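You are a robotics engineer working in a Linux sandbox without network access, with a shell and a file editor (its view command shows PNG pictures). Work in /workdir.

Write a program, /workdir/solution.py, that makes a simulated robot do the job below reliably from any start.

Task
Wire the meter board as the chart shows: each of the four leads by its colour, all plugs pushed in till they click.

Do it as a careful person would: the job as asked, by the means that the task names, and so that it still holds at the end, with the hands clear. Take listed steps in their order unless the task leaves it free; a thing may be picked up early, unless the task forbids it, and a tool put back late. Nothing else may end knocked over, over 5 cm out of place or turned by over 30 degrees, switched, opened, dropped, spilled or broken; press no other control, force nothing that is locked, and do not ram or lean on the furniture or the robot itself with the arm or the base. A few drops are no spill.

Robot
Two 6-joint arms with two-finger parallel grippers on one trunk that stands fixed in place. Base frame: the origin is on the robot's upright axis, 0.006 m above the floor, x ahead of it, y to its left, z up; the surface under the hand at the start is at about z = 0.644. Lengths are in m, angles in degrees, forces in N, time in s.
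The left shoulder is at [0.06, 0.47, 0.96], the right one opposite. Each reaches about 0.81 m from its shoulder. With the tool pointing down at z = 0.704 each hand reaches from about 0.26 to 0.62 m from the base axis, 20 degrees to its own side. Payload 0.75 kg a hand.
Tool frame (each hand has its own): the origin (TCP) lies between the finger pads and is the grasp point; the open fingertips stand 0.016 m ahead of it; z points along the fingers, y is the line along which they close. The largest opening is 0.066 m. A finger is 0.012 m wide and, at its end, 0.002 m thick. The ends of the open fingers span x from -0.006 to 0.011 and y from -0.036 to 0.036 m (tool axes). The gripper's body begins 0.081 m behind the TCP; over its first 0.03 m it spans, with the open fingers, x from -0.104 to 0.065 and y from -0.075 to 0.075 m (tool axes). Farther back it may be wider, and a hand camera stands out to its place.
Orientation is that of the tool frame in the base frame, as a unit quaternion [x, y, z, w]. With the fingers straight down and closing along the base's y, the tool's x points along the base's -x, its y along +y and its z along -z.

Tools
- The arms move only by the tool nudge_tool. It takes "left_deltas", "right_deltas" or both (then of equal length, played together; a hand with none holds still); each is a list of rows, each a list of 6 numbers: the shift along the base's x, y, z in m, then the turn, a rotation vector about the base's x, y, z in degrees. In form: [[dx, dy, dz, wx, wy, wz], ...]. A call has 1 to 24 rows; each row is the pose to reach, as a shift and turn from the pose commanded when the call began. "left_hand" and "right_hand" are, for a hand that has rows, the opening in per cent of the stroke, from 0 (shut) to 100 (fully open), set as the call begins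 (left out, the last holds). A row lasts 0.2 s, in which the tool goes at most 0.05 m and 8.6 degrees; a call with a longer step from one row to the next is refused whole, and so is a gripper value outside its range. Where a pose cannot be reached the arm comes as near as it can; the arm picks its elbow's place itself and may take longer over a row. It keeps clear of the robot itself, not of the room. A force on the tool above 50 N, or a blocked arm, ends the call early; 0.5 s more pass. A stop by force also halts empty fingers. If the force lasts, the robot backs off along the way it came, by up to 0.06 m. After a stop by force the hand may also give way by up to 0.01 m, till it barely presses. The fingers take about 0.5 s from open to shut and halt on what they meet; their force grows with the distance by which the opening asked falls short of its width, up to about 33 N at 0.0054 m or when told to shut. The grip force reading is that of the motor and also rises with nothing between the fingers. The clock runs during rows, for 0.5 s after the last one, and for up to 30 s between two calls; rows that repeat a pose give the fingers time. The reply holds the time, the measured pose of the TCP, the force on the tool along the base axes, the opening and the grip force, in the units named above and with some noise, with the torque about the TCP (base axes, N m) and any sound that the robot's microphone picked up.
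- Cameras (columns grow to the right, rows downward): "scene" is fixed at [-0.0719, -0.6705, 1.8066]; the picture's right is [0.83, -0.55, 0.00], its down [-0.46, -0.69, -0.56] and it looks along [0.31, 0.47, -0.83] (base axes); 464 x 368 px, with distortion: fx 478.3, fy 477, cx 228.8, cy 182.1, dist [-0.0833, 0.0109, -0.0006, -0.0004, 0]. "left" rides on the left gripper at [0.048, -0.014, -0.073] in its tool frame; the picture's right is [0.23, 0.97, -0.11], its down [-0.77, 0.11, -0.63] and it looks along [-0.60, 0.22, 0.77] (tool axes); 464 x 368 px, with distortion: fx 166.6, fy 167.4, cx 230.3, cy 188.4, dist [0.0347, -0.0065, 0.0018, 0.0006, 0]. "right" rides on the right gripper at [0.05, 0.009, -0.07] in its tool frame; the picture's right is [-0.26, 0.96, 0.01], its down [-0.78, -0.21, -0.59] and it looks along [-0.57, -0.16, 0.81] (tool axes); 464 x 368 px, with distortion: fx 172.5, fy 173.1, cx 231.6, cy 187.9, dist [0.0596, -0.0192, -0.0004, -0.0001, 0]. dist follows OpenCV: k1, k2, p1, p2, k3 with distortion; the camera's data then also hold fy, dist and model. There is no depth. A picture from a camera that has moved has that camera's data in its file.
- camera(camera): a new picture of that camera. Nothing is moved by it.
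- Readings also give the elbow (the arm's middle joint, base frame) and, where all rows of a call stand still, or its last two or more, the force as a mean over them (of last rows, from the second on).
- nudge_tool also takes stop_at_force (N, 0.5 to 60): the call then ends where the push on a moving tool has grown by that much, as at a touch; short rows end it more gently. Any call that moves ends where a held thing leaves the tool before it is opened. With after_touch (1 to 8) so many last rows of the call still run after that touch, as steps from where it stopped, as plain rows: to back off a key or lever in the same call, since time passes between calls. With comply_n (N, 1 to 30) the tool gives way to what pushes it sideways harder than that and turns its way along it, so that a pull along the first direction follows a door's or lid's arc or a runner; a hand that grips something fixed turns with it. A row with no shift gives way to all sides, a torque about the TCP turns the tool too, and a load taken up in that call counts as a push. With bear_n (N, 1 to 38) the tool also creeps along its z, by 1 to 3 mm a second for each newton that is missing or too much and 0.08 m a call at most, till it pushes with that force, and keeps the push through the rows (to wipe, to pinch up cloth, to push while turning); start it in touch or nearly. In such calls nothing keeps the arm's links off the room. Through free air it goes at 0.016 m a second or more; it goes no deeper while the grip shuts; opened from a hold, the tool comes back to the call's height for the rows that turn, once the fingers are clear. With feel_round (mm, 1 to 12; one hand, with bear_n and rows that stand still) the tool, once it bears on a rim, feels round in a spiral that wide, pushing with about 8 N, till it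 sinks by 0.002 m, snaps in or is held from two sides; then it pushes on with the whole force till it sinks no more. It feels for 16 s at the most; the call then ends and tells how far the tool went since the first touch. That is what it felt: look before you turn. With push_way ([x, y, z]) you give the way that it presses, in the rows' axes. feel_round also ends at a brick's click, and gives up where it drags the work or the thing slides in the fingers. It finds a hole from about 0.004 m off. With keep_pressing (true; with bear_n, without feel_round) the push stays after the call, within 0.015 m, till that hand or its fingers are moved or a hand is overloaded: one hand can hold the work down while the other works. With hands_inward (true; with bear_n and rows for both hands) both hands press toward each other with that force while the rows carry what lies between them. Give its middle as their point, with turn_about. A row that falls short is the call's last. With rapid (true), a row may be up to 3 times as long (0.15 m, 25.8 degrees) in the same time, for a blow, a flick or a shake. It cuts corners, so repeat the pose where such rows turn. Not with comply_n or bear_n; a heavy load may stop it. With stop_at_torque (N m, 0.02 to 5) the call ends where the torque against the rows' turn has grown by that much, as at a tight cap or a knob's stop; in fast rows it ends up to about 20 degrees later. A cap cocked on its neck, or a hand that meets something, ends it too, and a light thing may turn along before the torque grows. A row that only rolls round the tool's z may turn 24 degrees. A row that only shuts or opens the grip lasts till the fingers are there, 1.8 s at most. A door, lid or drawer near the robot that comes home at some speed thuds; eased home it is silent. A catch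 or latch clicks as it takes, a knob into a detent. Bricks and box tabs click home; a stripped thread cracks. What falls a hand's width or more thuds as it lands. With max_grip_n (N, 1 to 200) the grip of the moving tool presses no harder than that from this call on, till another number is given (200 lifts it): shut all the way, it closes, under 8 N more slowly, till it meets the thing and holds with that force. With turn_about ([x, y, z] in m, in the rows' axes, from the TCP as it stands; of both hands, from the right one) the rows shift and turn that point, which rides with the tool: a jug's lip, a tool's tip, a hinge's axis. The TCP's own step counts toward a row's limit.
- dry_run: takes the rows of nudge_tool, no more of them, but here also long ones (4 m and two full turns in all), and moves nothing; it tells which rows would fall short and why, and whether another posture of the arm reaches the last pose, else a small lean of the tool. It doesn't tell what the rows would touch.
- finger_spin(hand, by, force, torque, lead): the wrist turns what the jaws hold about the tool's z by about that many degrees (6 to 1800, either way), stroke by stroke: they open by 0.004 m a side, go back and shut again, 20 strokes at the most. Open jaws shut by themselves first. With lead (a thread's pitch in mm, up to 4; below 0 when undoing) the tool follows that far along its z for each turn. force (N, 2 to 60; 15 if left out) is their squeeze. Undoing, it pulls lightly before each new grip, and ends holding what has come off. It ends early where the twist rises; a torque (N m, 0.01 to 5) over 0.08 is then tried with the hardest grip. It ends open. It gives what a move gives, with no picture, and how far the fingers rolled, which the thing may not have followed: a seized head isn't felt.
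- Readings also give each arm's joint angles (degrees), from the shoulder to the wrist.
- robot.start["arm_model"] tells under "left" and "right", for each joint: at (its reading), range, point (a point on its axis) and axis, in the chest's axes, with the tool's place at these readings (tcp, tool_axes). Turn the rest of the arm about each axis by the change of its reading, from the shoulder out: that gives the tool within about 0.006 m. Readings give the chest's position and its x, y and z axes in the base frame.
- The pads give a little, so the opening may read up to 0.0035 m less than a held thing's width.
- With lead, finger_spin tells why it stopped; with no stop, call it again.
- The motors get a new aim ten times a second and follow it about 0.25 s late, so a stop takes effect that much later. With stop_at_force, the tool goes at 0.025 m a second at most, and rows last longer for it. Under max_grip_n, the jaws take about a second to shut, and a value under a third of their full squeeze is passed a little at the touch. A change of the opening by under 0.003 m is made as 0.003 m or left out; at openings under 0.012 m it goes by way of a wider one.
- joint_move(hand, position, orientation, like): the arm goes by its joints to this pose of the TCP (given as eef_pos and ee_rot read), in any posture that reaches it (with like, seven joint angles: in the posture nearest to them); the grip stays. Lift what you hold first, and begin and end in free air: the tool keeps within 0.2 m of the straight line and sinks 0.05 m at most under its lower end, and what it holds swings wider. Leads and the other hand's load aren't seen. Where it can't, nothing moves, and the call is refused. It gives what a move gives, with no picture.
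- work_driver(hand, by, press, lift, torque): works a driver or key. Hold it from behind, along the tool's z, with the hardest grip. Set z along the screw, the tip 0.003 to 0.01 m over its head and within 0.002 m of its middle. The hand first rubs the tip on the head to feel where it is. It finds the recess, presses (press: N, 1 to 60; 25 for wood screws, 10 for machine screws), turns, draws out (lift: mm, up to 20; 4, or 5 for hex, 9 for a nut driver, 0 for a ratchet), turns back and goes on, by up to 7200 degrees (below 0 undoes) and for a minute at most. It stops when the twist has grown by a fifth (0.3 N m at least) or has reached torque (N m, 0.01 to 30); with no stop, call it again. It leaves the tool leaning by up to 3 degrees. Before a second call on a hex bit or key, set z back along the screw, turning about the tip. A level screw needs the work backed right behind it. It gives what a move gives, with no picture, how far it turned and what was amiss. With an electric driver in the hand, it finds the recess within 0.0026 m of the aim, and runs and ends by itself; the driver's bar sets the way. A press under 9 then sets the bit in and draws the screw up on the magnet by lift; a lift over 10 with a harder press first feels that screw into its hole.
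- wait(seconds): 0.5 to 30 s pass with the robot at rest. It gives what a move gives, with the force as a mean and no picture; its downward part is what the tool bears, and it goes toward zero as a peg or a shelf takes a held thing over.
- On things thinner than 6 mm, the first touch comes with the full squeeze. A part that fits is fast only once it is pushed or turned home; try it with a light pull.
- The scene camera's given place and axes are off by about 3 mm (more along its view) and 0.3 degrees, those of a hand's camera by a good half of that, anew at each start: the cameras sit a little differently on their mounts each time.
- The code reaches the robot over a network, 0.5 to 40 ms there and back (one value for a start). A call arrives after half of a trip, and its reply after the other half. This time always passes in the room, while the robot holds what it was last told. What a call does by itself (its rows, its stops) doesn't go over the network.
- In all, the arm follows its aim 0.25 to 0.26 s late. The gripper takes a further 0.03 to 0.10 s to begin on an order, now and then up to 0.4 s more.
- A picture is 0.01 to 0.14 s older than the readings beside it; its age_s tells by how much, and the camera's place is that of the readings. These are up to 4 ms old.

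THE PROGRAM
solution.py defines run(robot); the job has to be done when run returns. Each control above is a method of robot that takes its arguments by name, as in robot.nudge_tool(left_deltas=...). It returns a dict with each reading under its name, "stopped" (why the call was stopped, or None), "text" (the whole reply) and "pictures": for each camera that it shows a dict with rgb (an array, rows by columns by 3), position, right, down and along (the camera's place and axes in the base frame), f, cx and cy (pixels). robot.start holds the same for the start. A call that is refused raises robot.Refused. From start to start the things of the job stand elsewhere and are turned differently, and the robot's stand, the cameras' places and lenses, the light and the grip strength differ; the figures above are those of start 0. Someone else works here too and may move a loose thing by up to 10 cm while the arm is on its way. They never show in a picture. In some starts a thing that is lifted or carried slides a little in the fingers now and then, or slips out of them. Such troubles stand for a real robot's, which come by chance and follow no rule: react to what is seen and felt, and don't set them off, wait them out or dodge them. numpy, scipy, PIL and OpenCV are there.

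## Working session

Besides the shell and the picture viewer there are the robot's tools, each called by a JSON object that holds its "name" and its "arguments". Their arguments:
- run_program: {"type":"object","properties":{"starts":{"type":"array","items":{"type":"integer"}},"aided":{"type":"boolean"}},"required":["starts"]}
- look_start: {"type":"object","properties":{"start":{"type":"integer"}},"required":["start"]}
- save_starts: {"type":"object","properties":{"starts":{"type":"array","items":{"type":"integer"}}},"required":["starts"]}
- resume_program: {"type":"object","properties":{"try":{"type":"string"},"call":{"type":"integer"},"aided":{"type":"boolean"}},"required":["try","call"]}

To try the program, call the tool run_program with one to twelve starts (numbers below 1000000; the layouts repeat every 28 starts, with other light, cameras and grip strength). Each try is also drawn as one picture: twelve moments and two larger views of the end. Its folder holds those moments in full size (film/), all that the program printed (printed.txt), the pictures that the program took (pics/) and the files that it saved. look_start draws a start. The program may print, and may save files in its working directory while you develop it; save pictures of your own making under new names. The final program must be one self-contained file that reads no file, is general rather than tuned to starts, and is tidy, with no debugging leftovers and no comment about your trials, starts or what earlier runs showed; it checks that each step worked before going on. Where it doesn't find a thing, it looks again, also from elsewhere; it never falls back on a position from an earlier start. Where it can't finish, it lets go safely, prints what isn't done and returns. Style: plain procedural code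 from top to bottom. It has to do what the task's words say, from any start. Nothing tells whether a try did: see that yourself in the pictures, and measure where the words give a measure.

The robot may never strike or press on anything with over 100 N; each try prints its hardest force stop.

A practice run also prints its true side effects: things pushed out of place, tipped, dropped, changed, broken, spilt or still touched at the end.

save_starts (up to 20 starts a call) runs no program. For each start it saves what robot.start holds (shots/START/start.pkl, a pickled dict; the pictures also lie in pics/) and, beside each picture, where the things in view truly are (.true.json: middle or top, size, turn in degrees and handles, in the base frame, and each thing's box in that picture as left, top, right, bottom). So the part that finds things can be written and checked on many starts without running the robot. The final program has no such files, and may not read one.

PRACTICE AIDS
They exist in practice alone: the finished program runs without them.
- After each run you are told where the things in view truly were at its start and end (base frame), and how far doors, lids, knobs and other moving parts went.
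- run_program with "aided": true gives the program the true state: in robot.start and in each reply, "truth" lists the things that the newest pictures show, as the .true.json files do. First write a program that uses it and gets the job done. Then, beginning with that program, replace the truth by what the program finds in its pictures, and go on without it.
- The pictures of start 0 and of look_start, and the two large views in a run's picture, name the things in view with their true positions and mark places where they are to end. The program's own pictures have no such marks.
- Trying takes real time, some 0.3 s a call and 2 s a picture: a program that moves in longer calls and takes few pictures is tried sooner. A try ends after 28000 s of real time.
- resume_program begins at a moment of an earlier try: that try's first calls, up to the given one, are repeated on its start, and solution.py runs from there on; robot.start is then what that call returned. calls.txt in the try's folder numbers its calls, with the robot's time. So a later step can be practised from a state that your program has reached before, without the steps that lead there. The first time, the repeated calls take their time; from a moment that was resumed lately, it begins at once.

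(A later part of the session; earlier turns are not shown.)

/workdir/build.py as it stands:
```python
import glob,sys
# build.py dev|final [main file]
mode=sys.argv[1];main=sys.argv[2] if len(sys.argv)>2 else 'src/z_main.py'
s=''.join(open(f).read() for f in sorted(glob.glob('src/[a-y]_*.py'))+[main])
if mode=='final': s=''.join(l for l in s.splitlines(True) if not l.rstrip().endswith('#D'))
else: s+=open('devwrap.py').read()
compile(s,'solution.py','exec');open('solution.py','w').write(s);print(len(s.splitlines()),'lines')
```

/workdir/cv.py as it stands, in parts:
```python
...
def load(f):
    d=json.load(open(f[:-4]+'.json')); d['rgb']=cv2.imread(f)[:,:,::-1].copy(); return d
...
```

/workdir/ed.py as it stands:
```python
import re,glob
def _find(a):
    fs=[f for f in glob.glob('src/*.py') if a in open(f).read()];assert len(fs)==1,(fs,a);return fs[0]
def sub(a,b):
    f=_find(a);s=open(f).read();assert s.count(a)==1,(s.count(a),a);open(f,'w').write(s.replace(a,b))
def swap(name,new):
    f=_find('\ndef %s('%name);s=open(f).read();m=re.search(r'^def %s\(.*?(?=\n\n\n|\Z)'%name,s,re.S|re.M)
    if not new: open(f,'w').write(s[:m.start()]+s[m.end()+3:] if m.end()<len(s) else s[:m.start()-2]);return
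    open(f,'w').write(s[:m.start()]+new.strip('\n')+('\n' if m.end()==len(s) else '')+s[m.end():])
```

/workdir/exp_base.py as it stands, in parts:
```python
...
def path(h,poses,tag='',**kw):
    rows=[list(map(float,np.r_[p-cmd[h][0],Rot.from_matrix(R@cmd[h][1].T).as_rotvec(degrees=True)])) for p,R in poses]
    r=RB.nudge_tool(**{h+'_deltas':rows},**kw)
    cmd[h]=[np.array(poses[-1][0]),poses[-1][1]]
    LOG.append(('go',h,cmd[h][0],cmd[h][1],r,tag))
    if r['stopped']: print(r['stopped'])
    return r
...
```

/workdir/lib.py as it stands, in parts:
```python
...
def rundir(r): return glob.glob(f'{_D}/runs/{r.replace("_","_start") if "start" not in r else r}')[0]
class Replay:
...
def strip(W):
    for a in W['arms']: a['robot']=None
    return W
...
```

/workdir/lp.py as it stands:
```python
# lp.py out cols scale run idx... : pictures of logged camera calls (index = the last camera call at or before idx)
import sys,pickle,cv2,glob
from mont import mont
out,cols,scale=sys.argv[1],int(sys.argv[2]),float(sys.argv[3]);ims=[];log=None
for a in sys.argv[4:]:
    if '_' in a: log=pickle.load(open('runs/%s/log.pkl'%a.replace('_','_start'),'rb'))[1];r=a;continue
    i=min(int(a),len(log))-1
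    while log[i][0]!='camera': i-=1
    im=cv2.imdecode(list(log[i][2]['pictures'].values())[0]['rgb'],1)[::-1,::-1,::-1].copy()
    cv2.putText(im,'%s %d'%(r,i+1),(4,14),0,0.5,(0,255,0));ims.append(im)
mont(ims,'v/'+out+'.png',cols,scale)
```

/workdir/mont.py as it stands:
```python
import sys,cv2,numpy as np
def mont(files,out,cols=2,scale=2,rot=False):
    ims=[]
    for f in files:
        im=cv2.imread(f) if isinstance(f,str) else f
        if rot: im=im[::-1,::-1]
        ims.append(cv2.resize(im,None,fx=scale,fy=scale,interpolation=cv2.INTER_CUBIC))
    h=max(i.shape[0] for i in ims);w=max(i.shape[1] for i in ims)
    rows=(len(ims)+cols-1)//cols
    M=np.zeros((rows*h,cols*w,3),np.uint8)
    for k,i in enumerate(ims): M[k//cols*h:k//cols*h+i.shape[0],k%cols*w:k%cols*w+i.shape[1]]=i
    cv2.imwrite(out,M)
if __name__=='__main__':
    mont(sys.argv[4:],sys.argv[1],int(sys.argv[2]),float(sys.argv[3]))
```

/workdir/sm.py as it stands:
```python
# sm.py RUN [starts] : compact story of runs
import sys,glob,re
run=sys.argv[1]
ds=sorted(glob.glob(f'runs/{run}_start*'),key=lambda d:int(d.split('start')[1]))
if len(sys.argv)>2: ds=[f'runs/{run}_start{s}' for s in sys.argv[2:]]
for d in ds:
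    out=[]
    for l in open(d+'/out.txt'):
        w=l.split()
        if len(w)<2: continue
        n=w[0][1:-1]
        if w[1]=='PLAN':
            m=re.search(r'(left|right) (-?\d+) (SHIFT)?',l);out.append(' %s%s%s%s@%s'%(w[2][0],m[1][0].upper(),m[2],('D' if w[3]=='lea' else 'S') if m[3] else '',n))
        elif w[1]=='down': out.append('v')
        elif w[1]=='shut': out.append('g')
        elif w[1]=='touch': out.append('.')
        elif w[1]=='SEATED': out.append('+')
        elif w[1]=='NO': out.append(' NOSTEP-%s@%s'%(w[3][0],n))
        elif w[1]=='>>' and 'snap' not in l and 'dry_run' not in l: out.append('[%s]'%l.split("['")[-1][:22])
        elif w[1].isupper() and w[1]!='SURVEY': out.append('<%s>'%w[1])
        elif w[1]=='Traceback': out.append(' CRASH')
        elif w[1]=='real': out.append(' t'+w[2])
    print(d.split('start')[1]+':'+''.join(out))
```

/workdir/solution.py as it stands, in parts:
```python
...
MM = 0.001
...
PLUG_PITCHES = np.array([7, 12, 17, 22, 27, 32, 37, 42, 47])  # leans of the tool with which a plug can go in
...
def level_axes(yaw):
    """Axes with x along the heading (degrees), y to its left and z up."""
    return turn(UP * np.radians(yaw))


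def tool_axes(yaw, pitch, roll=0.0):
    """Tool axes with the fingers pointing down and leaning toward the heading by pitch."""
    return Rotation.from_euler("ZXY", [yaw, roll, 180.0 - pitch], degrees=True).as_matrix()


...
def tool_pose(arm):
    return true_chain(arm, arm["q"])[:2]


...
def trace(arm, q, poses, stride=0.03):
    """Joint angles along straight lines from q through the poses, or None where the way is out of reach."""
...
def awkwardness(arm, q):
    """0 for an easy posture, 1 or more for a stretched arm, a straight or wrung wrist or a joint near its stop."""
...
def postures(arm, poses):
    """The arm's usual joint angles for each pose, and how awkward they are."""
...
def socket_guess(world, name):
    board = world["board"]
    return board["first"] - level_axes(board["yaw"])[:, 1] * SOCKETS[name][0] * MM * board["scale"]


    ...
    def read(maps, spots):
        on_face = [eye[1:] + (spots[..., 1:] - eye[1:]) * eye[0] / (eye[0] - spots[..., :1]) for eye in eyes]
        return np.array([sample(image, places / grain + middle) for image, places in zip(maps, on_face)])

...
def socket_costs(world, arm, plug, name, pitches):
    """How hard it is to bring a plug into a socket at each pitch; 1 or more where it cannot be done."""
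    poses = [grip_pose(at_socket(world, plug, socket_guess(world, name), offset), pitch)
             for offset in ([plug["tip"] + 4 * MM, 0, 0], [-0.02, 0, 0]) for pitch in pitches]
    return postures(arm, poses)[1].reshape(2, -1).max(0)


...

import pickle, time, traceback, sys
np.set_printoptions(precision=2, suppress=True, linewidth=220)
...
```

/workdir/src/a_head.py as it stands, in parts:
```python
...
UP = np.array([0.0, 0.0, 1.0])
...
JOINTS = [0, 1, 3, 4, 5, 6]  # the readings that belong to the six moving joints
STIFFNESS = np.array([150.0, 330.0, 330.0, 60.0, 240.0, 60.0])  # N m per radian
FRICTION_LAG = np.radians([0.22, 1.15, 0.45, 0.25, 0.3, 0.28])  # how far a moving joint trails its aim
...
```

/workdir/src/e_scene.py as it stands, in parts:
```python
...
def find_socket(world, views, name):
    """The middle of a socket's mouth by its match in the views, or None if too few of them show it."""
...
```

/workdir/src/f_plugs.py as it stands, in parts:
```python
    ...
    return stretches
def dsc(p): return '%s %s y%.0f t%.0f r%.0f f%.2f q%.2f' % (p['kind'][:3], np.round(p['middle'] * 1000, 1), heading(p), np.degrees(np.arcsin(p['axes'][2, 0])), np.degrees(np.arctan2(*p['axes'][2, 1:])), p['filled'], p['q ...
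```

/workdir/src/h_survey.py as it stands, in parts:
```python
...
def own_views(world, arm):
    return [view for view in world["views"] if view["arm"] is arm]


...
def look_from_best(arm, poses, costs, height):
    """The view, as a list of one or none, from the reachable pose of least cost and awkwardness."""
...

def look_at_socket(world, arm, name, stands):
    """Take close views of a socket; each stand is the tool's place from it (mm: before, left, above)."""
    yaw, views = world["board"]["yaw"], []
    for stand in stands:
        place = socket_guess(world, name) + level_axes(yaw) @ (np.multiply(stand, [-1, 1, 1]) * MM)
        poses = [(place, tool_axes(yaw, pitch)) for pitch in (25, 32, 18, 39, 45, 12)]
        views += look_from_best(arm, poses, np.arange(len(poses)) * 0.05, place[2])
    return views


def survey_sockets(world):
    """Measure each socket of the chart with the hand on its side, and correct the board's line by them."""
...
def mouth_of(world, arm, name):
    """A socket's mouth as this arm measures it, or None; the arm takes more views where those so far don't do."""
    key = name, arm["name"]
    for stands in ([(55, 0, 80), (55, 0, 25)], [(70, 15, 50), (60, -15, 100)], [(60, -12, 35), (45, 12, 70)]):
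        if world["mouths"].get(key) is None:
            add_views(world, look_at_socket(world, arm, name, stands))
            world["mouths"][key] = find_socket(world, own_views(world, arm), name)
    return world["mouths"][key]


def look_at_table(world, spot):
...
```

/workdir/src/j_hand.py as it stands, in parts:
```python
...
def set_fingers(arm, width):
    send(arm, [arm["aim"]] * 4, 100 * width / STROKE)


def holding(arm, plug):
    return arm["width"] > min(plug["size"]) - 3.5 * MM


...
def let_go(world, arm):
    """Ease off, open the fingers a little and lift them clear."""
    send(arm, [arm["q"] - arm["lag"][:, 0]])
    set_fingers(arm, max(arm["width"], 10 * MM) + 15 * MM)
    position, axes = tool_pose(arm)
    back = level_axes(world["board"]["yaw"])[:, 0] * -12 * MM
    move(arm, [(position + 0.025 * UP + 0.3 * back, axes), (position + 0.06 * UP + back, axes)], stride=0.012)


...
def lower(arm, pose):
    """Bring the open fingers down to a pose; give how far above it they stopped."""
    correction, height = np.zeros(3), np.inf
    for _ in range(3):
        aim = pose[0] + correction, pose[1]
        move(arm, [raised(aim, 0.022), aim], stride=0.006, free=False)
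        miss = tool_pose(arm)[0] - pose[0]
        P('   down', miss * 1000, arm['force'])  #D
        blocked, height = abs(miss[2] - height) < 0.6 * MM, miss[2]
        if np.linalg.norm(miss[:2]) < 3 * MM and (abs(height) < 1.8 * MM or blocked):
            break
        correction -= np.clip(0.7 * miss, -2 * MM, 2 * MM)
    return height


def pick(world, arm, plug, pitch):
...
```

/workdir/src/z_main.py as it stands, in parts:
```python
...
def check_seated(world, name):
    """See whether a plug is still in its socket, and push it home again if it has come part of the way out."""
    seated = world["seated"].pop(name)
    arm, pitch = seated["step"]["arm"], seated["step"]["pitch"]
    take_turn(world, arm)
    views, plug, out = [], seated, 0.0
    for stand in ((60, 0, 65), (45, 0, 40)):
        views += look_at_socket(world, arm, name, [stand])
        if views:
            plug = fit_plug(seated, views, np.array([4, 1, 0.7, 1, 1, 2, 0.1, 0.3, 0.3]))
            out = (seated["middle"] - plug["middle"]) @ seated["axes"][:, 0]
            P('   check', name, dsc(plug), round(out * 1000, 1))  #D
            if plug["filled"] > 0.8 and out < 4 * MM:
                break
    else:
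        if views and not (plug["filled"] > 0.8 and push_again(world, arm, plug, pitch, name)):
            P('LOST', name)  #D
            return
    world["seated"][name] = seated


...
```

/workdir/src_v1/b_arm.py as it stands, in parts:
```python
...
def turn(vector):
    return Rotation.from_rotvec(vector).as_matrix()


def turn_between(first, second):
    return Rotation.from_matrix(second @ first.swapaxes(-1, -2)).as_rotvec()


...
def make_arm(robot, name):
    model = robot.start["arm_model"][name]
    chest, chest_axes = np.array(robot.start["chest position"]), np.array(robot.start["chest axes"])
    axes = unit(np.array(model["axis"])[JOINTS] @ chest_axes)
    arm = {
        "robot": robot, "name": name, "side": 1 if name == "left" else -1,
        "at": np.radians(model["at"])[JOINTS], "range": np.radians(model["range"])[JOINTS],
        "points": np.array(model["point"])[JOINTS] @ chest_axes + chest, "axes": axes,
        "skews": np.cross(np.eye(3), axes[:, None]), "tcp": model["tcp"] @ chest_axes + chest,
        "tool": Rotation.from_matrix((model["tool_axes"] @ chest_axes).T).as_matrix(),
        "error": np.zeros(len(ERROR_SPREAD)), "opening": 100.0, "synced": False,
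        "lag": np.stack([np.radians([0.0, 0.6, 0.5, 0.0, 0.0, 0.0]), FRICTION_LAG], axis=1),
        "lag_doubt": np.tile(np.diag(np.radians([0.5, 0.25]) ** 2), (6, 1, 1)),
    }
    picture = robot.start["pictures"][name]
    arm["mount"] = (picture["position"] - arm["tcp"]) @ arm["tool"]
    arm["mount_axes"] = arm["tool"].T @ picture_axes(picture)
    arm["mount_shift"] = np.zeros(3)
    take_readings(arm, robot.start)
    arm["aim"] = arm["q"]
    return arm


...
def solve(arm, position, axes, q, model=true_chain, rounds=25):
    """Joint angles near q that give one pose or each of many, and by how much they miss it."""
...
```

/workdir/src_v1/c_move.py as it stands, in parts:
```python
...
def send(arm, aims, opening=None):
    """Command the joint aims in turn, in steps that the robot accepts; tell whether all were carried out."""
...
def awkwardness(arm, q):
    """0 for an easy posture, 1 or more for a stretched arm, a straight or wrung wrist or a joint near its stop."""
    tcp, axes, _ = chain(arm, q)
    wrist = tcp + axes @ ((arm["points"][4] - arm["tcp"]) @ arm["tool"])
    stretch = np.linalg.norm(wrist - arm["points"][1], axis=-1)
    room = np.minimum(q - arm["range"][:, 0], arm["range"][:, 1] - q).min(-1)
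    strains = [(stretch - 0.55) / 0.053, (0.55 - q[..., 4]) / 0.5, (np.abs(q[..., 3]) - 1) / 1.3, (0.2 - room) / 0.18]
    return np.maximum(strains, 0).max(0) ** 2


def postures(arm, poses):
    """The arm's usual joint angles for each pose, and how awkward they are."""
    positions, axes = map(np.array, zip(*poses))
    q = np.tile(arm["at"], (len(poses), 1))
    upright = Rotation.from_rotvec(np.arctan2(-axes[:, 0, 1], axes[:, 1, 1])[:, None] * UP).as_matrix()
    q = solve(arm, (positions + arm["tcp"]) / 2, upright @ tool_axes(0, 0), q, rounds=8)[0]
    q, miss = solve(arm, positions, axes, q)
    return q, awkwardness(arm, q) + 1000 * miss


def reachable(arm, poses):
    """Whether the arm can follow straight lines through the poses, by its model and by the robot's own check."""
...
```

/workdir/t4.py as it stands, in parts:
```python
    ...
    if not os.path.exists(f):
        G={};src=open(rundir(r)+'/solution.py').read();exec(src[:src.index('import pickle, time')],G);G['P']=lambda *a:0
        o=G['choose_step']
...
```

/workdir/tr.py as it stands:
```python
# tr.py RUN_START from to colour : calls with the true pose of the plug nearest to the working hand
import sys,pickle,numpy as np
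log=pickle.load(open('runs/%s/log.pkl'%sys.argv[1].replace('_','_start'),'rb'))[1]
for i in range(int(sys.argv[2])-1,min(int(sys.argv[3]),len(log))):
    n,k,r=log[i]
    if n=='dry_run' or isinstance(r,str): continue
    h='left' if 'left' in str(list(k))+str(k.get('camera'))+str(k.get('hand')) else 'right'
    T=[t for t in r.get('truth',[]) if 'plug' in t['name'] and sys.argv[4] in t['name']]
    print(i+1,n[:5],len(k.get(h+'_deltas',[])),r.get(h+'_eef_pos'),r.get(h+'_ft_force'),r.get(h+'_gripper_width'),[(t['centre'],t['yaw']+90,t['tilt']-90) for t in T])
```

{"name": "run_program", "arguments": {"starts": [1,2,7,10,14,15,16,17,18,19], "aided": true}}

```text
start 1: the program ran to its end; ended at 381 s after 393 calls; force stops 0; side effects: none; picture: runs/012_start1/film.png
truly, at the start (base frame, m): yellow patch lead middle [0.303, 0.205, 0.771]; yellow network plug middle [0.406, 0.276, 0.775], turned -82.0 degrees; yellow network plug middle [0.422, 0.174, 0.775], turned -61.0 degrees; blue patch lead middle [0.348, 0.148, 0.77]; blue network plug middle [0.465, 0.205, 0.775], turned -107.0 degrees; blue network plug middle [0.455, 0.098, 0.775], turned -89.0 degrees; red patch lead middle [0.294, -0.052, 0.77]; red power plug middle [0.398, 0.021, 0.774], turned -51.0 degrees; red power plug middle [0.405, -0.084, 0.774], turned -77.0 degrees; purple patch lead middle [0.338, -0.303, 0.77]; purple usb plug middle [0.478, -0.26, 0.773], turned -87.0 degrees; purple small usb plug middle [0.382, -0.436, 0.773], turned -143.0 degrees
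truly, at the end (base frame, m): yellow patch lead middle [0.431, 0.268, 0.788]; yellow network plug middle [0.541, 0.31, 0.807], turned -88.0 degrees; yellow network plug middle [0.545, 0.208, 0.81], turned -89.0 degrees; blue patch lead middle [0.447, 0.043, 0.788]; blue network plug middle [0.546, 0.154, 0.809], turned -88.0 degrees; red patch lead middle [0.451, -0.16, 0.787]; red power plug middle [0.561, -0.234, 0.808], turned -88.0 degrees; purple patch lead middle [0.457, -0.341, 0.788]; purple usb plug middle [0.562, -0.282, 0.807], turned -88.0 degrees; purple small usb plug middle [0.57, -0.39, 0.808], turned -88.0 degrees
All four leads are plugged in.

start 2: the program ran to its end; ended at 356 s after 361 calls; force stops 0; side effects: none; picture: runs/012_start2/film.png
truly, at the start (base frame, m): yellow patch lead middle [0.282, 0.273, 0.777]; yellow network plug middle [0.383, 0.315, 0.782], turned -108.0 degrees; yellow network plug middle [0.396, 0.235, 0.782], turned -84.0 degrees; blue patch lead middle [0.281, -0.051, 0.778]; blue network plug middle [0.373, 0.026, 0.782], turned -40.0 degrees; blue network plug middle [0.363, -0.026, 0.782], turned -28.0 degrees; red patch lead middle [0.393, -0.15, 0.778]; red power plug middle [0.518, -0.186, 0.782], turned -129.0 degrees; red power plug middle [0.434, -0.218, 0.782], turned -74.0 degrees; purple patch lead middle [0.289, -0.262, 0.778]; purple usb plug middle [0.431, -0.275, 0.781], turned -108.0 degrees; purple small usb plug middle [0.318, -0.358, 0.78], turned -108.0 degrees
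truly, at the end (base frame, m): yellow patch lead middle [0.451, 0.212, 0.796]; yellow network plug middle [0.561, 0.263, 0.817], turned -91.0 degrees; yellow network plug middle [0.556, 0.166, 0.816], turned -91.0 degrees; blue patch lead middle [0.453, 0.033, 0.795]; blue network plug middle [0.555, 0.115, 0.816], turned -92.0 degrees; blue network plug middle [0.548, -0.069, 0.817], turned -92.0 degrees; red patch lead middle [0.44, -0.174, 0.796]; red power plug middle [0.544, -0.12, 0.817], turned -92.0 degrees; red power plug middle [0.54, -0.253, 0.817], turned -92.0 degrees; purple patch lead middle [0.433, -0.341, 0.796]; purple usb plug middle [0.537, -0.299, 0.817], turned -93.0 degrees; purple small usb plug middle [0.536, -0.402, 0.814], turned -92.0 degrees
All four leads are plugged in.

start 7: the program ran to its end; ended at 365 s after 380 calls; force stops 0; side effects: none; picture: runs/012_start7/film.png
truly, at the start (base frame, m): yellow patch lead middle [0.321, 0.29, 0.758]; yellow network plug middle [0.411, 0.286, 0.762], turned -114.0 degrees; yellow network plug middle [0.429, 0.258, 0.762], turned -95.0 degrees; blue patch lead middle [0.331, 0.105, 0.758]; blue network plug middle [0.412, 0.153, 0.762], turned -94.0 degrees; blue network plug middle [0.447, 0.093, 0.762], turned -73.0 degrees; red patch lead middle [0.335, -0.059, 0.758]; red power plug middle [0.417, -0.085, 0.762], turned -137.0 degrees; red power plug middle [0.43, -0.112, 0.762], turned -106.0 degrees; purple patch lead middle [0.289, -0.262, 0.758]; purple usb plug middle [0.364, -0.162, 0.761], turned -52.0 degrees; purple small usb plug middle [0.36, -0.241, 0.761], turned -21.0 degrees
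truly, at the end (base frame, m): yellow patch lead middle [0.406, 0.283, 0.776]; yellow network plug middle [0.503, 0.336, 0.797], turned -86.0 degrees; yellow network plug middle [0.509, 0.245, 0.794], turned -86.0 degrees; blue patch lead middle [0.426, 0.105, 0.775]; blue network plug middle [0.513, 0.198, 0.794], turned -86.0 degrees; blue network plug middle [0.525, 0.026, 0.797], turned -86.0 degrees; red patch lead middle [0.435, -0.09, 0.777]; red power plug middle [0.526, -0.022, 0.797], turned -87.0 degrees; red power plug middle [0.535, -0.146, 0.796], turned -86.0 degrees; purple patch lead middle [0.447, -0.242, 0.776]; purple usb plug middle [0.538, -0.189, 0.797], turned -86.0 degrees; purple small usb plug middle [0.548, -0.284, 0.795], turned -85.0 degrees
All four leads are plugged in.

start 10: the program ran to its end; ended at 365 s after 351 calls; force stops 0; side effects: none; picture: runs/012_start10/film.png
truly, at the start (base frame, m): yellow patch lead middle [0.323, 0.459, 0.85]; yellow network plug middle [0.394, 0.473, 0.855], turned -154.0 degrees; yellow network plug middle [0.45, 0.38, 0.855], turned -111.0 degrees; blue patch lead middle [0.341, 0.24, 0.85]; blue network plug middle [0.482, 0.215, 0.855], turned -138.0 degrees; blue network plug middle [0.311, 0.085, 0.855], turned -173.0 degrees; red patch lead middle [0.308, -0.122, 0.85]; red power plug middle [0.399, -0.091, 0.854], turned -104.0 degrees; red power plug middle [0.433, -0.122, 0.854], turned -80.0 degrees; purple patch lead middle [0.305, -0.253, 0.85]; purple usb plug middle [0.395, -0.161, 0.853], turned -83.0 degrees; purple small usb plug middle [0.431, -0.336, 0.853], turned -100.0 degrees
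truly, at the end (base frame, m): yellow patch lead middle [0.44, 0.325, 0.869]; yellow network plug middle [0.553, 0.384, 0.893], turned -93.0 degrees; yellow network plug middle [0.549, 0.282, 0.891], turned -92.0 degrees; blue patch lead middle [0.438, 0.134, 0.869]; blue network plug middle [0.547, 0.228, 0.891], turned -93.0 degrees; blue network plug middle [0.54, 0.035, 0.893], turned -93.0 degrees; red patch lead middle [0.382, -0.162, 0.863]; red power plug middle [0.421, -0.071, 0.854], turned -67.0 degrees; red power plug middle [0.531, -0.159, 0.894], turned -93.0 degrees; purple patch lead middle [0.414, -0.254, 0.869]; purple usb plug middle [0.529, -0.207, 0.893], turned -92.0 degrees; purple small usb plug middle [0.519, -0.314, 0.888], turned -92.0 degrees; food tin middle [0.784, -0.222, 0.912], turned 177.0 degrees
CRASH

start 14: the program ran to its end; ended at 345 s after 366 calls; force stops 0; side effects: none; picture: runs/012_start14/film.png
truly, at the start (base frame, m): yellow patch lead middle [0.371, 0.295, 0.831]; yellow network plug middle [0.433, 0.358, 0.835], turned -75.0 degrees; yellow network plug middle [0.48, 0.358, 0.835], turned -57.0 degrees; blue patch lead middle [0.319, 0.137, 0.83]; blue network plug middle [0.406, 0.157, 0.835], turned -132.0 degrees; blue network plug middle [0.44, 0.083, 0.835], turned -97.0 degrees; red patch lead middle [0.296, -0.013, 0.83]; red power plug middle [0.415, 0.045, 0.834], turned -84.0 degrees; red power plug middle [0.379, -0.12, 0.834], turned -125.0 degrees; purple patch lead middle [0.409, -0.315, 0.83]; purple usb plug middle [0.496, -0.296, 0.833], turned -111.0 degrees; purple small usb plug middle [0.532, -0.34, 0.833], turned -82.0 degrees
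truly, at the end (base frame, m): yellow patch lead middle [0.422, 0.277, 0.85]; yellow network plug middle [0.526, 0.339, 0.873], turned -86.0 degrees; yellow network plug middle [0.532, 0.241, 0.87], turned -86.0 degrees; blue patch lead middle [0.441, 0.086, 0.849]; blue network plug middle [0.535, 0.189, 0.87], turned -87.0 degrees; blue network plug middle [0.548, 0.004, 0.873], turned -87.0 degrees; red patch lead middle [0.449, -0.122, 0.85]; red power plug middle [0.549, -0.048, 0.873], turned -86.0 degrees; red power plug middle [0.558, -0.183, 0.872], turned -86.0 degrees; purple patch lead middle [0.457, -0.286, 0.849]; purple small usb plug middle [0.564, -0.332, 0.868], turned -86.0 degrees
All four leads are plugged in.

start 15: the program ran to its end; ended at 251 s after 260 calls; force stops 0; side effects: none; picture: runs/012_start15/film.png
truly, at the start (base frame, m): yellow patch lead middle [0.379, 0.232, 0.723]; yellow network plug middle [0.462, 0.337, 0.727], turned -61.0 degrees; yellow network plug middle [0.506, 0.198, 0.727], turned -74.0 degrees; blue patch lead middle [0.379, 0.107, 0.723]; blue network plug middle [0.478, 0.039, 0.727], turned -87.0 degrees; blue network plug middle [0.401, 0.011, 0.727], turned -148.0 degrees; red patch lead middle [0.408, -0.163, 0.723]; red power plug middle [0.464, -0.042, 0.727], turned -47.0 degrees; red power plug middle [0.52, -0.143, 0.727], turned -48.0 degrees; purple patch lead middle [0.341, -0.263, 0.723]; purple usb plug middle [0.484, -0.283, 0.726], turned -128.0 degrees; purple small usb plug middle [0.376, -0.354, 0.726], turned -132.0 degrees
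truly, at the end (base frame, m): yellow patch lead middle [0.415, 0.233, 0.74]; yellow network plug middle [0.525, 0.282, 0.758], turned -90.0 degrees; yellow network plug middle [0.525, 0.182, 0.761], turned -90.0 degrees; blue patch lead middle [0.379, 0.107, 0.723]; blue network plug middle [0.478, 0.039, 0.727], turned -87.0 degrees; blue network plug middle [0.401, 0.011, 0.727], turned -148.0 degrees; red patch lead middle [0.421, -0.161, 0.731]; red power plug middle [0.524, -0.113, 0.758], turned -89.0 degrees; red power plug middle [0.52, -0.141, 0.727], turned -54.0 degrees; purple patch lead middle [0.423, -0.369, 0.74]; purple usb plug middle [0.525, -0.296, 0.758], turned -90.0 degrees; purple small usb plug middle [0.525, -0.402, 0.762], turned -90.0 degrees; food carton middle [0.476, 0.567, 0.813], turned -61.0 degrees; wiring chart middle [0.839, -0.025, 0.859], turned -89.0 degrees; food tin middle [0.798, -0.364, 0.775], turned -160.0 degrees
CRASH

start 16: the program ran to its end; ended at 347 s after 364 calls; force stops 0; side effects: none; picture: runs/012_start16/film.png
truly, at the start (base frame, m): yellow patch lead middle [0.279, 0.328, 0.747]; yellow network plug middle [0.358, 0.377, 0.751], turned -91.0 degrees; yellow network plug middle [0.396, 0.316, 0.751], turned -76.0 degrees; blue patch lead middle [0.325, 0.047, 0.747]; blue network plug middle [0.402, 0.119, 0.751], turned -58.0 degrees; blue network plug middle [0.44, 0.026, 0.751], turned -88.0 degrees; red patch lead middle [0.282, -0.019, 0.749]; red power plug middle [0.36, -0.061, 0.751], turned -162.0 degrees; red power plug middle [0.343, -0.098, 0.751], turned -112.0 degrees; purple patch lead middle [0.248, -0.262, 0.747]; purple usb plug middle [0.351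, -0.253, 0.75], turned -137.0 degrees; purple small usb plug middle [0.32, -0.341, 0.75], turned -102.0 degrees
truly, at the end (base frame, m): yellow patch lead middle [0.4, 0.283, 0.765]; yellow network plug middle [0.501, 0.321, 0.786], turned -94.0 degrees; yellow network plug middle [0.494, 0.232, 0.783], turned -93.0 degrees; blue patch lead middle [0.393, 0.109, 0.764]; blue network plug middle [0.491, 0.185, 0.783], turned -93.0 degrees; blue network plug middle [0.478, 0.016, 0.785], turned -95.0 degrees; red patch lead middle [0.373, -0.086, 0.766]; red power plug middle [0.472, -0.031, 0.786], turned -94.0 degrees; red power plug middle [0.462, -0.153, 0.785], turned -94.0 degrees; purple patch lead middle [0.363, -0.241, 0.765]; purple usb plug middle [0.46, -0.195, 0.785], turned -95.0 degrees; purple small usb plug middle [0.455, -0.29, 0.785], turned -94.0 degrees
All four leads are plugged in.

start 17: the program ran to its end; ended at 356 s after 394 calls; force stops 1, the hardest at 50 N; side effects: none; picture: runs/012_start17/film.png
truly, at the start (base frame, m): yellow patch lead middle [0.244, 0.24, 0.637]; yellow network plug middle [0.328, 0.325, 0.641], turned -73.0 degrees; yellow network plug middle [0.349, 0.189, 0.641], turned -86.0 degrees; blue patch lead middle [0.312, 0.109, 0.637]; blue network plug middle [0.41, 0.146, 0.641], turned -96.0 degrees; blue network plug middle [0.408, 0.042, 0.641], turned -107.0 degrees; red patch lead middle [0.31, -0.154, 0.637]; red power plug middle [0.395, -0.091, 0.641], turned -77.0 degrees; red power plug middle [0.414, -0.172, 0.641], turned -77.0 degrees; purple patch lead middle [0.223, -0.114, 0.637]; purple usb plug middle [0.323, -0.045, 0.64], turned -95.0 degrees;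 purple small usb plug middle [0.292, -0.232, 0.64], turned -134.0 degrees; wiring chart middle [0.675, 0.075, 0.758], turned -84.0 degrees
truly, at the end (base frame, m): yellow patch lead middle [0.318, 0.258, 0.652]; yellow network plug middle [0.408, 0.314, 0.669], turned -83.0 degrees; yellow network plug middle [0.419, 0.228, 0.671], turned -84.0 degrees; blue patch lead middle [0.345, 0.089, 0.652]; blue network plug middle [0.425, 0.181, 0.671], turned -83.0 degrees; blue network plug middle [0.444, 0.017, 0.669], turned -84.0 degrees; red patch lead middle [0.362, -0.099, 0.652]; red power plug middle [0.448, -0.029, 0.669], turned -83.0 degrees; red power plug middle [0.461, -0.148, 0.669], turned -83.0 degrees; purple patch lead middle [0.375, -0.247, 0.653]; purple usb plug middle [0.467, -0.19, 0.669], turned -83.0 degrees; purple small usb plug middle [0.472, -0.282, 0.672], turned -84.0 degrees
All four leads are plugged in.

start 18: the program ran to its end; ended at 384 s after 391 calls; force stops 0; side effects: none; picture: runs/012_start18/film.png
truly, at the start (base frame, m): yellow patch lead middle [0.238, 0.219, 0.651]; yellow network plug middle [0.346, 0.166, 0.655], turned -136.0 degrees; yellow network plug middle [0.264, 0.122, 0.655], turned -130.0 degrees; blue patch lead middle [0.217, -0.059, 0.651]; blue network plug middle [0.295, -0.004, 0.655], turned -93.0 degrees; blue network plug middle [0.318, -0.034, 0.655], turned -52.0 degrees; red patch lead middle [0.351, -0.118, 0.651]; red power plug middle [0.451, -0.109, 0.654], turned -105.0 degrees; red power plug middle [0.448, -0.163, 0.654], turned -102.0 degrees; purple patch lead middle [0.312, -0.262, 0.651]; purple usb plug middle [0.42, -0.277, 0.653], turned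 -147.0 degrees; purple small usb plug middle [0.337, -0.388, 0.653], turned -147.0 degrees; toilet roll middle [0.735, -0.37, 0.695], turned 161.0 degrees
truly, at the end (base frame, m): yellow patch lead middle [0.334, 0.189, 0.666]; yellow network plug middle [0.429, 0.242, 0.683], turned -85.0 degrees; yellow network plug middle [0.438, 0.152, 0.686], turned -85.0 degrees; blue patch lead middle [0.356, 0.007, 0.666]; blue network plug middle [0.441, 0.104, 0.686], turned -85.0 degrees; blue network plug middle [0.457, -0.068, 0.683], turned -85.0 degrees; red patch lead middle [0.369, -0.187, 0.667]; red power plug middle [0.46, -0.115, 0.683], turned -84.0 degrees; red power plug middle [0.471, -0.239, 0.684], turned -85.0 degrees; purple patch lead middle [0.379, -0.34, 0.666]; purple usb plug middle [0.475, -0.281, 0.682], turned -85.0 degrees; purple small usb plug middle [0.479, -0.377, 0.684], turned -85.0 degrees
All four leads are plugged in.

start 19: the program ran to its end; ended at 350 s after 368 calls; force stops 0; side effects: none; picture: runs/012_start19/film.png
truly, at the start (base frame, m): yellow patch lead middle [0.311, 0.356, 0.795]; yellow network plug middle [0.409, 0.459, 0.799], turned -72.0 degrees; yellow network plug middle [0.415, 0.321, 0.799], turned -55.0 degrees; blue patch lead middle [0.384, 0.159, 0.795]; blue network plug middle [0.487, 0.249, 0.799], turned -72.0 degrees; blue network plug middle [0.496, 0.099, 0.799], turned -86.0 degrees; red patch lead middle [0.402, 0.014, 0.795]; red power plug middle [0.525, 0.051, 0.799], turned -90.0 degrees; red power plug middle [0.495, -0.051, 0.799], turned -100.0 degrees; purple patch lead middle [0.393, -0.295, 0.795]; purple usb plug middle [0.46, -0.165, 0.798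], turned -40.0 degrees; purple small usb plug middle [0.492, -0.308, 0.798], turned -37.0 degrees
truly, at the end (base frame, m): yellow patch lead middle [0.441, 0.346, 0.813]; yellow network plug middle [0.549, 0.396, 0.835], turned -90.0 degrees; yellow network plug middle [0.549, 0.298, 0.834], turned -90.0 degrees; blue patch lead middle [0.446, 0.156, 0.813]; blue network plug middle [0.548, 0.247, 0.834], turned -90.0 degrees; blue network plug middle [0.547, 0.061, 0.834], turned -91.0 degrees; red patch lead middle [0.438, -0.058, 0.814]; red power plug middle [0.543, 0.008, 0.835], turned -90.0 degrees; red power plug middle [0.542, -0.126, 0.835], turned -90.0 degrees; purple patch lead middle [0.44, -0.22, 0.814]; purple usb plug middle [0.542, -0.172, 0.835], turned -91.0 degrees; purple small usb plug middle [0.545, -0.276, 0.834], turned -90.0 degrees; food tin middle [0.527, 0.618, 0.847], turned -24.0 degrees
All four leads are plugged in.
```

```bash
cd /workdir; python3 sm.py 012; tail -qn1 runs/012_start{1,17}/out.txt; tail -n 12 runs/012_start10/out.txt | cut -c1-170; tail -n 4 runs/012_start15/out.txt | cut -c1-170; cat runs/012_start*/out.txt | grep ' check ' | awk '{print $(NF-2),$(NF-1),$NF}' | sort -k3 -n | awk 'NR<4||NR>58'; python3 ht.py 012 | grep -v '^('
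```

```text
1: pR17@110vg..+ pR22@142vg...+ rR22@180vg.+ rR27@210vvg.+ bL17@240vg.+ bR47@269vg.+ yL22@300vg.+ yL22@328vg...+ t407
2: yL22@108vg.+ yL22@134vg.+ bR27@164vg.+ bL17@194vvg.+ pR22@225vg.+ pR17@252vg.+ rR42@279vg.+ rR17@307vg.+ t368
7: yL12@108vg..+ yL12@144vg..+ bL37@180vg.+ bL22@211vvg.+ pR17@242vg.+ pR17@270vvg.+ rR22@299vg.+ rR32@327vg.+ t384
10: bL22@105vg.+ bL37@133vg.+ yL22@176vg.+ yL22@204vg.+ pR22@237vg.+ pR22@264vg..+ rR22@300vg.+ rR42@330 rR47@337 rR37@344 CRASH t408
14: rR37@110vg.+ rR22@137vg.+ pR22@171vg.+ pR22@198vvg.+ bL22@228vg.+ bL47@256vg.+ yL22@287vg.+ yL22@314vg.+ t356
15: yL27@108vg.+ yL17@136vg.+ pR22@166vg..+ pR12@199vg..+ rR22@233vg.+ CRASH t278
16: yL17@108vg.+ yL17@134vg.+ bL27@161vg.+ bL22@189vg..+ pR22@225vg.+ pR17@254vg..+ rR22@286vg.+ rR27@312vg.+ t369
17: yL27@108vg.+ yL17@136vg..+ bL17@172vg.+ bL27@200v[stopped in row 1 (left]g.+ pR12@233vvvg.+ pR12@263vg....+ rR22@313vg.+ rR12@341vg.+ t388
18: yL7@108vg.+ yL7@139vg.+ pR27@176vg.+ pR12@204vg.+ rR27@234vg..+ rR27@276vvg.+ bL22@306vg.+ bR17@336vg.+ t414
19: pR27@110vg.+ pR22@136vvg.+ rL42@168vg.+ rR22@196vg.+ bL32@227vg..+ bL22@263vg.+ yL22@290vg.+ yL17@317vg.+ t371
[393] real 407 cpu 34 MB 377
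[394] real 388 cpu 31 MB 373
  File "solution.py", line 1512, in run
    wire_lead(world, waiting.pop(0))
    ~~~~~~~~~^^^^^^^^^^^^^^^^^^^^^^^
  File "solution.py", line 1472, in wire_lead
    P('PLAN', colour, dsc(step['part']), step['arm']['name'], step['pitch'], step['socket'] if step['direct'] else 'SHIFT ' + dsc(step['goal']), round(step['cost'], 2))  
                      ~~~^^^^^^^^^^^^^^
  File "solution.py", line 812, in dsc
    def dsc(p): return '%s %s y%.0f t%.0f r%.0f f%.2f q%.2f' % (p['kind'][:3], np.round(p['middle'] * 1000, 1), heading(p), np.degrees(np.arcsin(p['axes'][2, 0])), np.deg
                                                                                                                                                                          
KeyError: 'filled'

[351] real 408 cpu 58 MB 497
                                                                                                                                                                          
KeyError: 'filled'

[260] real 278 cpu 31 MB 439
f0.99 q0.80 -1.1
f0.99 q0.87 -1.1
f0.99 q0.79 -1.0
f0.99 q0.81 1.4
f0.99 q0.82 1.4
f0.99 q0.84 1.4
f0.99 q0.86 1.5
f0.99 q0.80 2.1
f0.99 q0.83 2.3
012_start1 283 net true tilt 0 est -1 q 0.40 [-1.3  1.3 -4.2] y2 t-2 r-0 f0.96 q0.44
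012_start1 342 net true tilt 2 est -0 q 0.48 [-2.4  2.  -3.8] y2 t-4 r0 f0.98 q0.51
012_start1 349 net true tilt 3 est -1 q 0.51 [-1.8  1.4 -3.6] y2 t-5 r1 f0.99 q0.59
012_start14 124 pow true tilt 0 est -0 q 0.12 [1.1 1.6 2.3] y4 t-16 r0 f0.89 q0.17
012_start14 270 net true tilt 0 est -0 q 0.38 [1.3 3.  1.9] y4 t-3 r-0 f0.95 q0.55
012_start16 210 net true tilt -1 est 7 q 0.78 [-1.4 -0.5 -0.5] y-5 t7 r-0 f0.99 q0.78
012_start19 182 pow true tilt 0 est -0 q 0.17 [-0.3 -4.1  2.1] y0 t-9 r-0 f0.95 q0.36
012_start2 293 pow true tilt 1 est -1 q 0.33 [-1.8  3.2 -2. ] y-2 t-13 r-0 f0.97 q0.56
```

```bash
cd /workdir && sed -i "s/p\['filled'\], p\['quality'\])  #D/p.get('filled', 0), p.get('quality', 0))  #D/" src/f_plugs.py; sed -n '/^\[330\]/,/^\[351\]/p' runs/012_start10/out.txt | cut -c1-150; sed -n '/^\[200\]/,/held/p' runs/012_start17/out.txt | cut -c1-290; python3 tr.py 012_17 206 210 blue; python3 lp.py a 3 1 012_10 329 333 340 012_17 199 206 012_14 124
```

```text
[330] PLAN red pow [422.5 -66.6 854.4] y25 t-0 r1 f0.99 q0.71 right 42 MODEM POWER 0.06
[330] socket MODEM POWER [-18.5   -9.35 -12.6 ] 1 1 [0.52]
[330] socket MODEM POWER [-18.5   -9.35 -12.6 ] 1 1 [0.52]
[333] socket MODEM POWER [18.4   0.18 -5.95] 1 1 [0.97 0.  ]
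[336]    found red ['pow [422.  -67.4 853.9] y24 t-0 r-2 f0.99 q0.69']
[337] PLAN red pow [422.  -67.4 853.9] y24 t-0 r-2 f0.99 q0.69 right 47 MODEM POWER 0.9
[337] socket MODEM POWER [18.4   0.18 -5.95] 1 1 [0.97 0.  ]
[337] socket MODEM POWER [18.4   0.18 -5.95] 1 1 [0.97 0.  ]
[340] socket MODEM POWER [-11.2    0.8    6.45] 2 2 [0.97 0.97 0.  ]
[343]    found red ['pow [422.3 -67.1 853.9] y24 t-0 r-2 f0.99 q0.74']
[344] PLAN red pow [422.3 -67.1 853.9] y24 t-0 r-2 f0.99 q0.74 right 37 MODEM POWER 1.7
[344] socket MODEM POWER [-11.2    0.8    6.45] 2 2 [0.97 0.97 0.  ]
[344] socket MODEM POWER [-11.2    0.8    6.45] 2 2 [0.97 0.97 0.  ]
[347] socket MODEM POWER [-8.65  0.73  5.45] 3 3 [0.97 0.97 0.97 0.  ]
[350]    found red ['pow [422.3 -67.3 853.9] y24 t-0 r-2 f0.99 q0.74']
[351] Traceback (most recent call last):
[200] PLAN blue net [399.9  42.2 640.9] y-15 t-0 r2 f0.99 q0.85 left 27 MODEM LAN -0.1
[203]    close net [398.7  43.7 638.5] y-15 t-1 r2 f0.99 q0.87 [25.86 15.54 13.75] False
[206]    close net [401.8  42.4 639.7] y-15 t1 r2 f0.94 q0.59 [26.03 15.52 13.78] False
[206]    grip 0.0 0 [8. 8.]
[208]    down [0.59 0.82 1.66] [-10.   11.   13.4]
[209] >> nudge_tool ['stopped in row 1 (left hand): the force on the tool passed its limit at 50 N (the readings are from after the stop); the commanded pose is now the measured one']
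[209]    shut 15.59 network False net [402.   42.4 639.5] y-15 t1 r2 f0.94 q0.59 [ 4.52 -1.77 13.97]
[216]    held net [412.   15.2 670.5] y7 t-0 r0 f0.98 q0.75 [1.55 0.17 2.21] [1.55 0.17 2.21] [-0.    0.08 -0.05]
206 camer 0 None None None [([0.425, 0.182, 0.671], 7.0, 0), ([0.407, 0.042, 0.641], -15.0, 0)]
207 nudge 4 [0.3912, 0.0383, 0.6826] [-3.7, 7.2, 5.4] 0.0296 [([0.425, 0.182, 0.671], 7.0, 0), ([0.407, 0.042, 0.641], -15.0, 0)]
208 nudge 6 [0.3947, 0.0368, 0.6538] [-10.0, 11.0, 13.4] 0.0302 [([0.425, 0.182, 0.671], 7.0, 0), ([0.407, 0.042, 0.641], -15.0, 0)]
209 nudge 4 [0.3969, 0.0371, 0.6543] [2.6, -2.8, -1.8] 0.0136 [([0.425, 0.181, 0.671], 7.0, 0), ([0.41, 0.044, 0.642], -16.0, 0)]
210 nudge 3 [0.3853, 0.0306, 0.6933] [4.2, -7.0, -7.1] 0.0136 [([0.425, 0.181, 0.671], 7.0, 0), ([0.398, 0.037, 0.681], -16.0, 1)]
```

View /workdir/v/a.png

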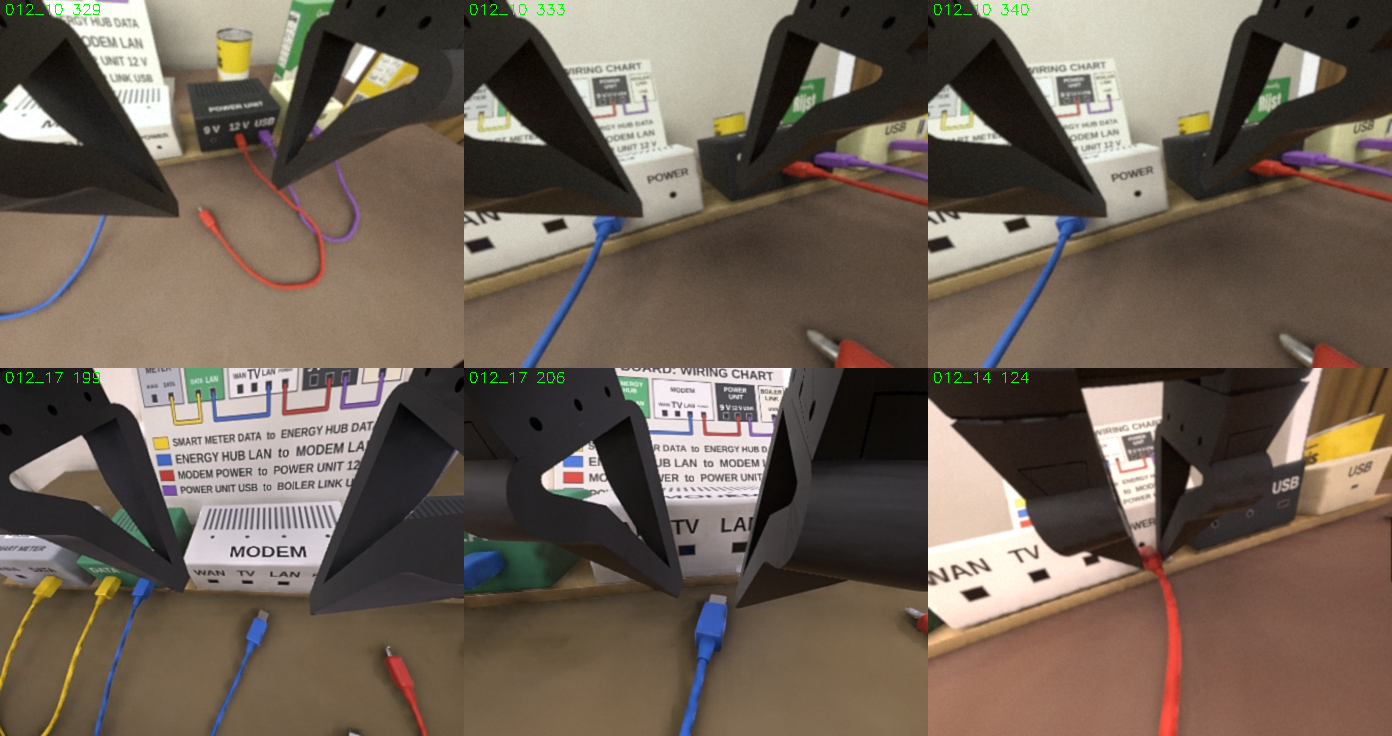

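```bash
cd /workdir && cat >> lib.py <<'EOF'
def world_at(r,stop):
    """world of a logged run after `stop` calls, rebuilt with that run's own code (cached)"""
    f=f'{_D}/v/W_{r}_{stop}.pkl'
    if not os.path.exists(f):
        G={};src=open(rundir(r)+'/solution.py').read();exec(src[:src.index('import pickle, time')],G);G['P']=lambda *a:0
        lk=G['look'];L=[]
        def look(a): L.append(lk(a));del L[:-8];return L[-1]
        G['look']=look
        try: G['run'](Replay(r,stop))
        except Done: pass
        W=strip(G['W']);W['last']=L;pickle.dump(W,open(f,'wb'))
    return pickle.load(open(f,'rb'))
EOF
cat > t2.py <<'EOF'
from lib import *
W=world_at('012_10',330);arm=W['arms'][1];name='MODEM POWER';yaw=W['board']['yaw'];print(socket_guess(W,name),np.degrees(arm['q']),tool_pose(arm)[0])
for stand in [(55, 0, 80), (55, 0, 25), (70, 15, 50), (60, -15, 100),(60, -12, 35), (45, 12, 70)]:
    place = socket_guess(W, name) + level_axes(yaw) @ (np.multiply(stand, [-1, 1, 1]) * MM)
    poses = [(place, tool_axes(yaw, pitch)) for pitch in (25, 32, 18, 39, 45, 12)]
    q,c=postures(arm,poses);p=trace(arm,arm['q'],[poses[4]],0.05);print(stand,c,np.degrees(q[4]),None if p is None else awkwardness(arm,p))
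plug=W['loose']['red'][0];print(socket_costs(W,arm,plug,name,PLUG_PITCHES))
EOF
python3 t2.py
```

```text
[ 0.55 -0.02  0.89] [49.98 30.91 56.99 -3.4  93.   48.49] [ 0.39 -0.09  1.  ]
(55, 0, 80) [ 17.96 216.46  16.4  406.76 545.19  25.6 ] [ 58.03  70.     2.   -44.26 112.73  31.43] [0.04 0.05 0.07 0.13]
(55, 0, 25) [123.66 328.18   5.65 495.63 621.38  15.1 ] [ 58.1   70.     2.   -46.01 116.5   27.77] [0.01 0.   0.   0.02]
(70, 15, 50) [  1.17 220.08  11.66 403.9  537.87  20.88] [ 60.16  70.     2.   -45.29 112.56  33.38] [0.02 0.03 0.04 0.11]
(60, -15, 100) [ 14.7  372.46  10.98 532.27 655.    20.06] [ 57.7   70.     2.   -46.46 118.2   25.65] [0.03 0.03 0.03 0.04]
(60, -12, 35) [0.45 0.16 0.93 0.02 0.   8.76] [ 57.82  42.1   62.55 -48.82  58.9   77.56] [0. 0. 0. 0.]
(45, 12, 70) [ 14.15   4.43  24.84 210.13 380.24  34.13] [ 57.77  70.     2.   -41.79 104.08  38.77] [0.06 0.11 0.19 0.36]
[ 40.35  31.26  23.17  19.78  30.83 316.43   0.57   0.3    0.13]
```

```bash
cd /workdir && cat > e1.py <<'EOF'
from ed import *
sub('''    picture = robot.start["pictures"][name]
''','''    arm["range"][2, 0] = max(arm["range"][2, 0], STRAIGHT_ELBOW)
    arm["wrist"] = (arm["points"][4] - arm["tcp"]) @ arm["tool"]
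    picture = robot.start["pictures"][name]
''')
sub('''STIFFNESS =''','''STRAIGHT_ELBOW = np.radians(16)
STIFFNESS =''')
sub('''    wrist = tcp + axes @ ((arm["points"][4] - arm["tcp"]) @ arm["tool"])
    stretch = np.linalg.norm(wrist - arm["points"][1], axis=-1)
''','''    stretch = np.linalg.norm(tcp + axes @ arm["wrist"] - arm["points"][1], axis=-1)
''')
swap('postures','''
def postures(arm, poses):
    """The arm's usual joint angles for each pose, and how awkward they are."""
    positions, axes = map(np.array, zip(*poses))
    q = np.tile(arm["at"], (len(poses), 1))
    upright = turn(np.arctan2(-axes[:, 0, 1], axes[:, 1, 1])[:, None] * UP) @ tool_axes(0, 0)
    for share, rounds in ((0.0, 9), (0.5, 4), (1.0, 15)):
        leaning = turn(share * turn_between(upright, axes)) @ upright
        q, miss = solve(arm, positions + (axes - leaning) @ arm["wrist"], leaning, q, rounds=rounds)
    return q, awkwardness(arm, q) + 1000 * miss
''')
swap('look_at_socket','''
def look_at_socket(world, arm, name, stands):
    """Take close views of a socket; each stand is the tool's place from it (mm: before, left, above)."""
    yaw, views = world["board"]["yaw"], []
    choices = np.array(list(itertools.product((0, 20, 40), (0, 12, -12), (12, 18, 25, 32, 39, 45))))
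    for before, left, above in stands:
        poses = [(socket_guess(world, name) + level_axes(yaw + slant) @ [-before - back, left, above] * MM,
                  tool_axes(yaw + slant, pitch)) for back, slant, pitch in choices]
        views += look_from_best(arm, poses, np.abs(choices - [0, 0, 25]) @ [0.015, 0.03, 0.01], poses[0][0][2])
    return views
''')
sub('''            world["mouths"][key] = find_socket(world, own_views(world, arm), name)
    return world["mouths"][key]''','''            world["mouths"][key] = find_socket(world, own_views(world, arm), name)
    if world["mouths"][key] is None:
        world["mouths"][key] = find_socket(world, world["views"], name)
    return world["mouths"][key]''')
sub('''        correction -= np.clip(0.7 * miss, -2 * MM, 2 * MM)
    return height''','''        correction -= np.clip(0.7 * miss, -2 * MM, 2 * MM)
    if height > 0.5 * MM:
        ease_off(arm)
    return height''')
sub('''    send(arm, [arm["q"] - arm["lag"][:, 0]])
    set_fingers(arm, max''','''    ease_off(arm)
    set_fingers(arm, max''')
sub('''def holding(''','''def ease_off(arm):
    """Aim at where the arm is, so that it no longer pushes."""
    send(arm, [arm["q"] - arm["lag"][:, 0]])


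def holding(''')
EOF
python3 e1.py; sed -i "s/^W=world_at('012_10',330);/W=world_at('012_10',330)\nfor a in W['arms']: a['range'][2,0]=STRAIGHT_ELBOW;a['wrist']=(a['points'][4]-a['tcp'])@a['tool']\n/" t2.py; python3 t2.py; python3 build.py dev
```

```text
[ 0.55 -0.02  0.89] [49.98 30.91 56.99 -3.4  93.   48.49] [ 0.39 -0.09  1.  ]
(55, 0, 80) [ 10.82   0.74 653.26   0.34   0.13 551.73] [ 58.02  43.48  51.29 -45.18  66.18  69.96] [0.04 0.05 0.07 0.13]
(55, 0, 25) [  0.74   0.34 234.01   0.11   0.02 547.98] [ 58.02  45.82  57.59 -48.31  59.9   76.68] [0.01 0.   0.   0.02]
(70, 15, 50) [ 30.36   0.61 659.56   0.28   0.11 563.07] [ 60.14  46.07  52.26 -46.81  65.    74.34] [0.02 0.03 0.04 0.11]
(60, -15, 100) [  1.01   0.5  618.04   0.18   0.04 548.52] [ 57.66  38.73  56.05 -45.09  65.93  69.68] [0.03 0.03 0.03 0.04]
(60, -12, 35) [  0.45   0.16   0.93   0.02   0.   536.4 ] [ 57.82  42.1   62.55 -48.82  58.9   77.56] [0. 0. 0. 0.]
(45, 12, 70) [791.47 143.47 648.46   0.66   0.36 546.67] [ 57.76  48.57  43.73 -44.4   67.85  67.97] [0.06 0.11 0.19 0.36]
[474.5  543.73 614.65 688.11 779.18   0.92   0.57   0.3    0.13]
1561 lines
```

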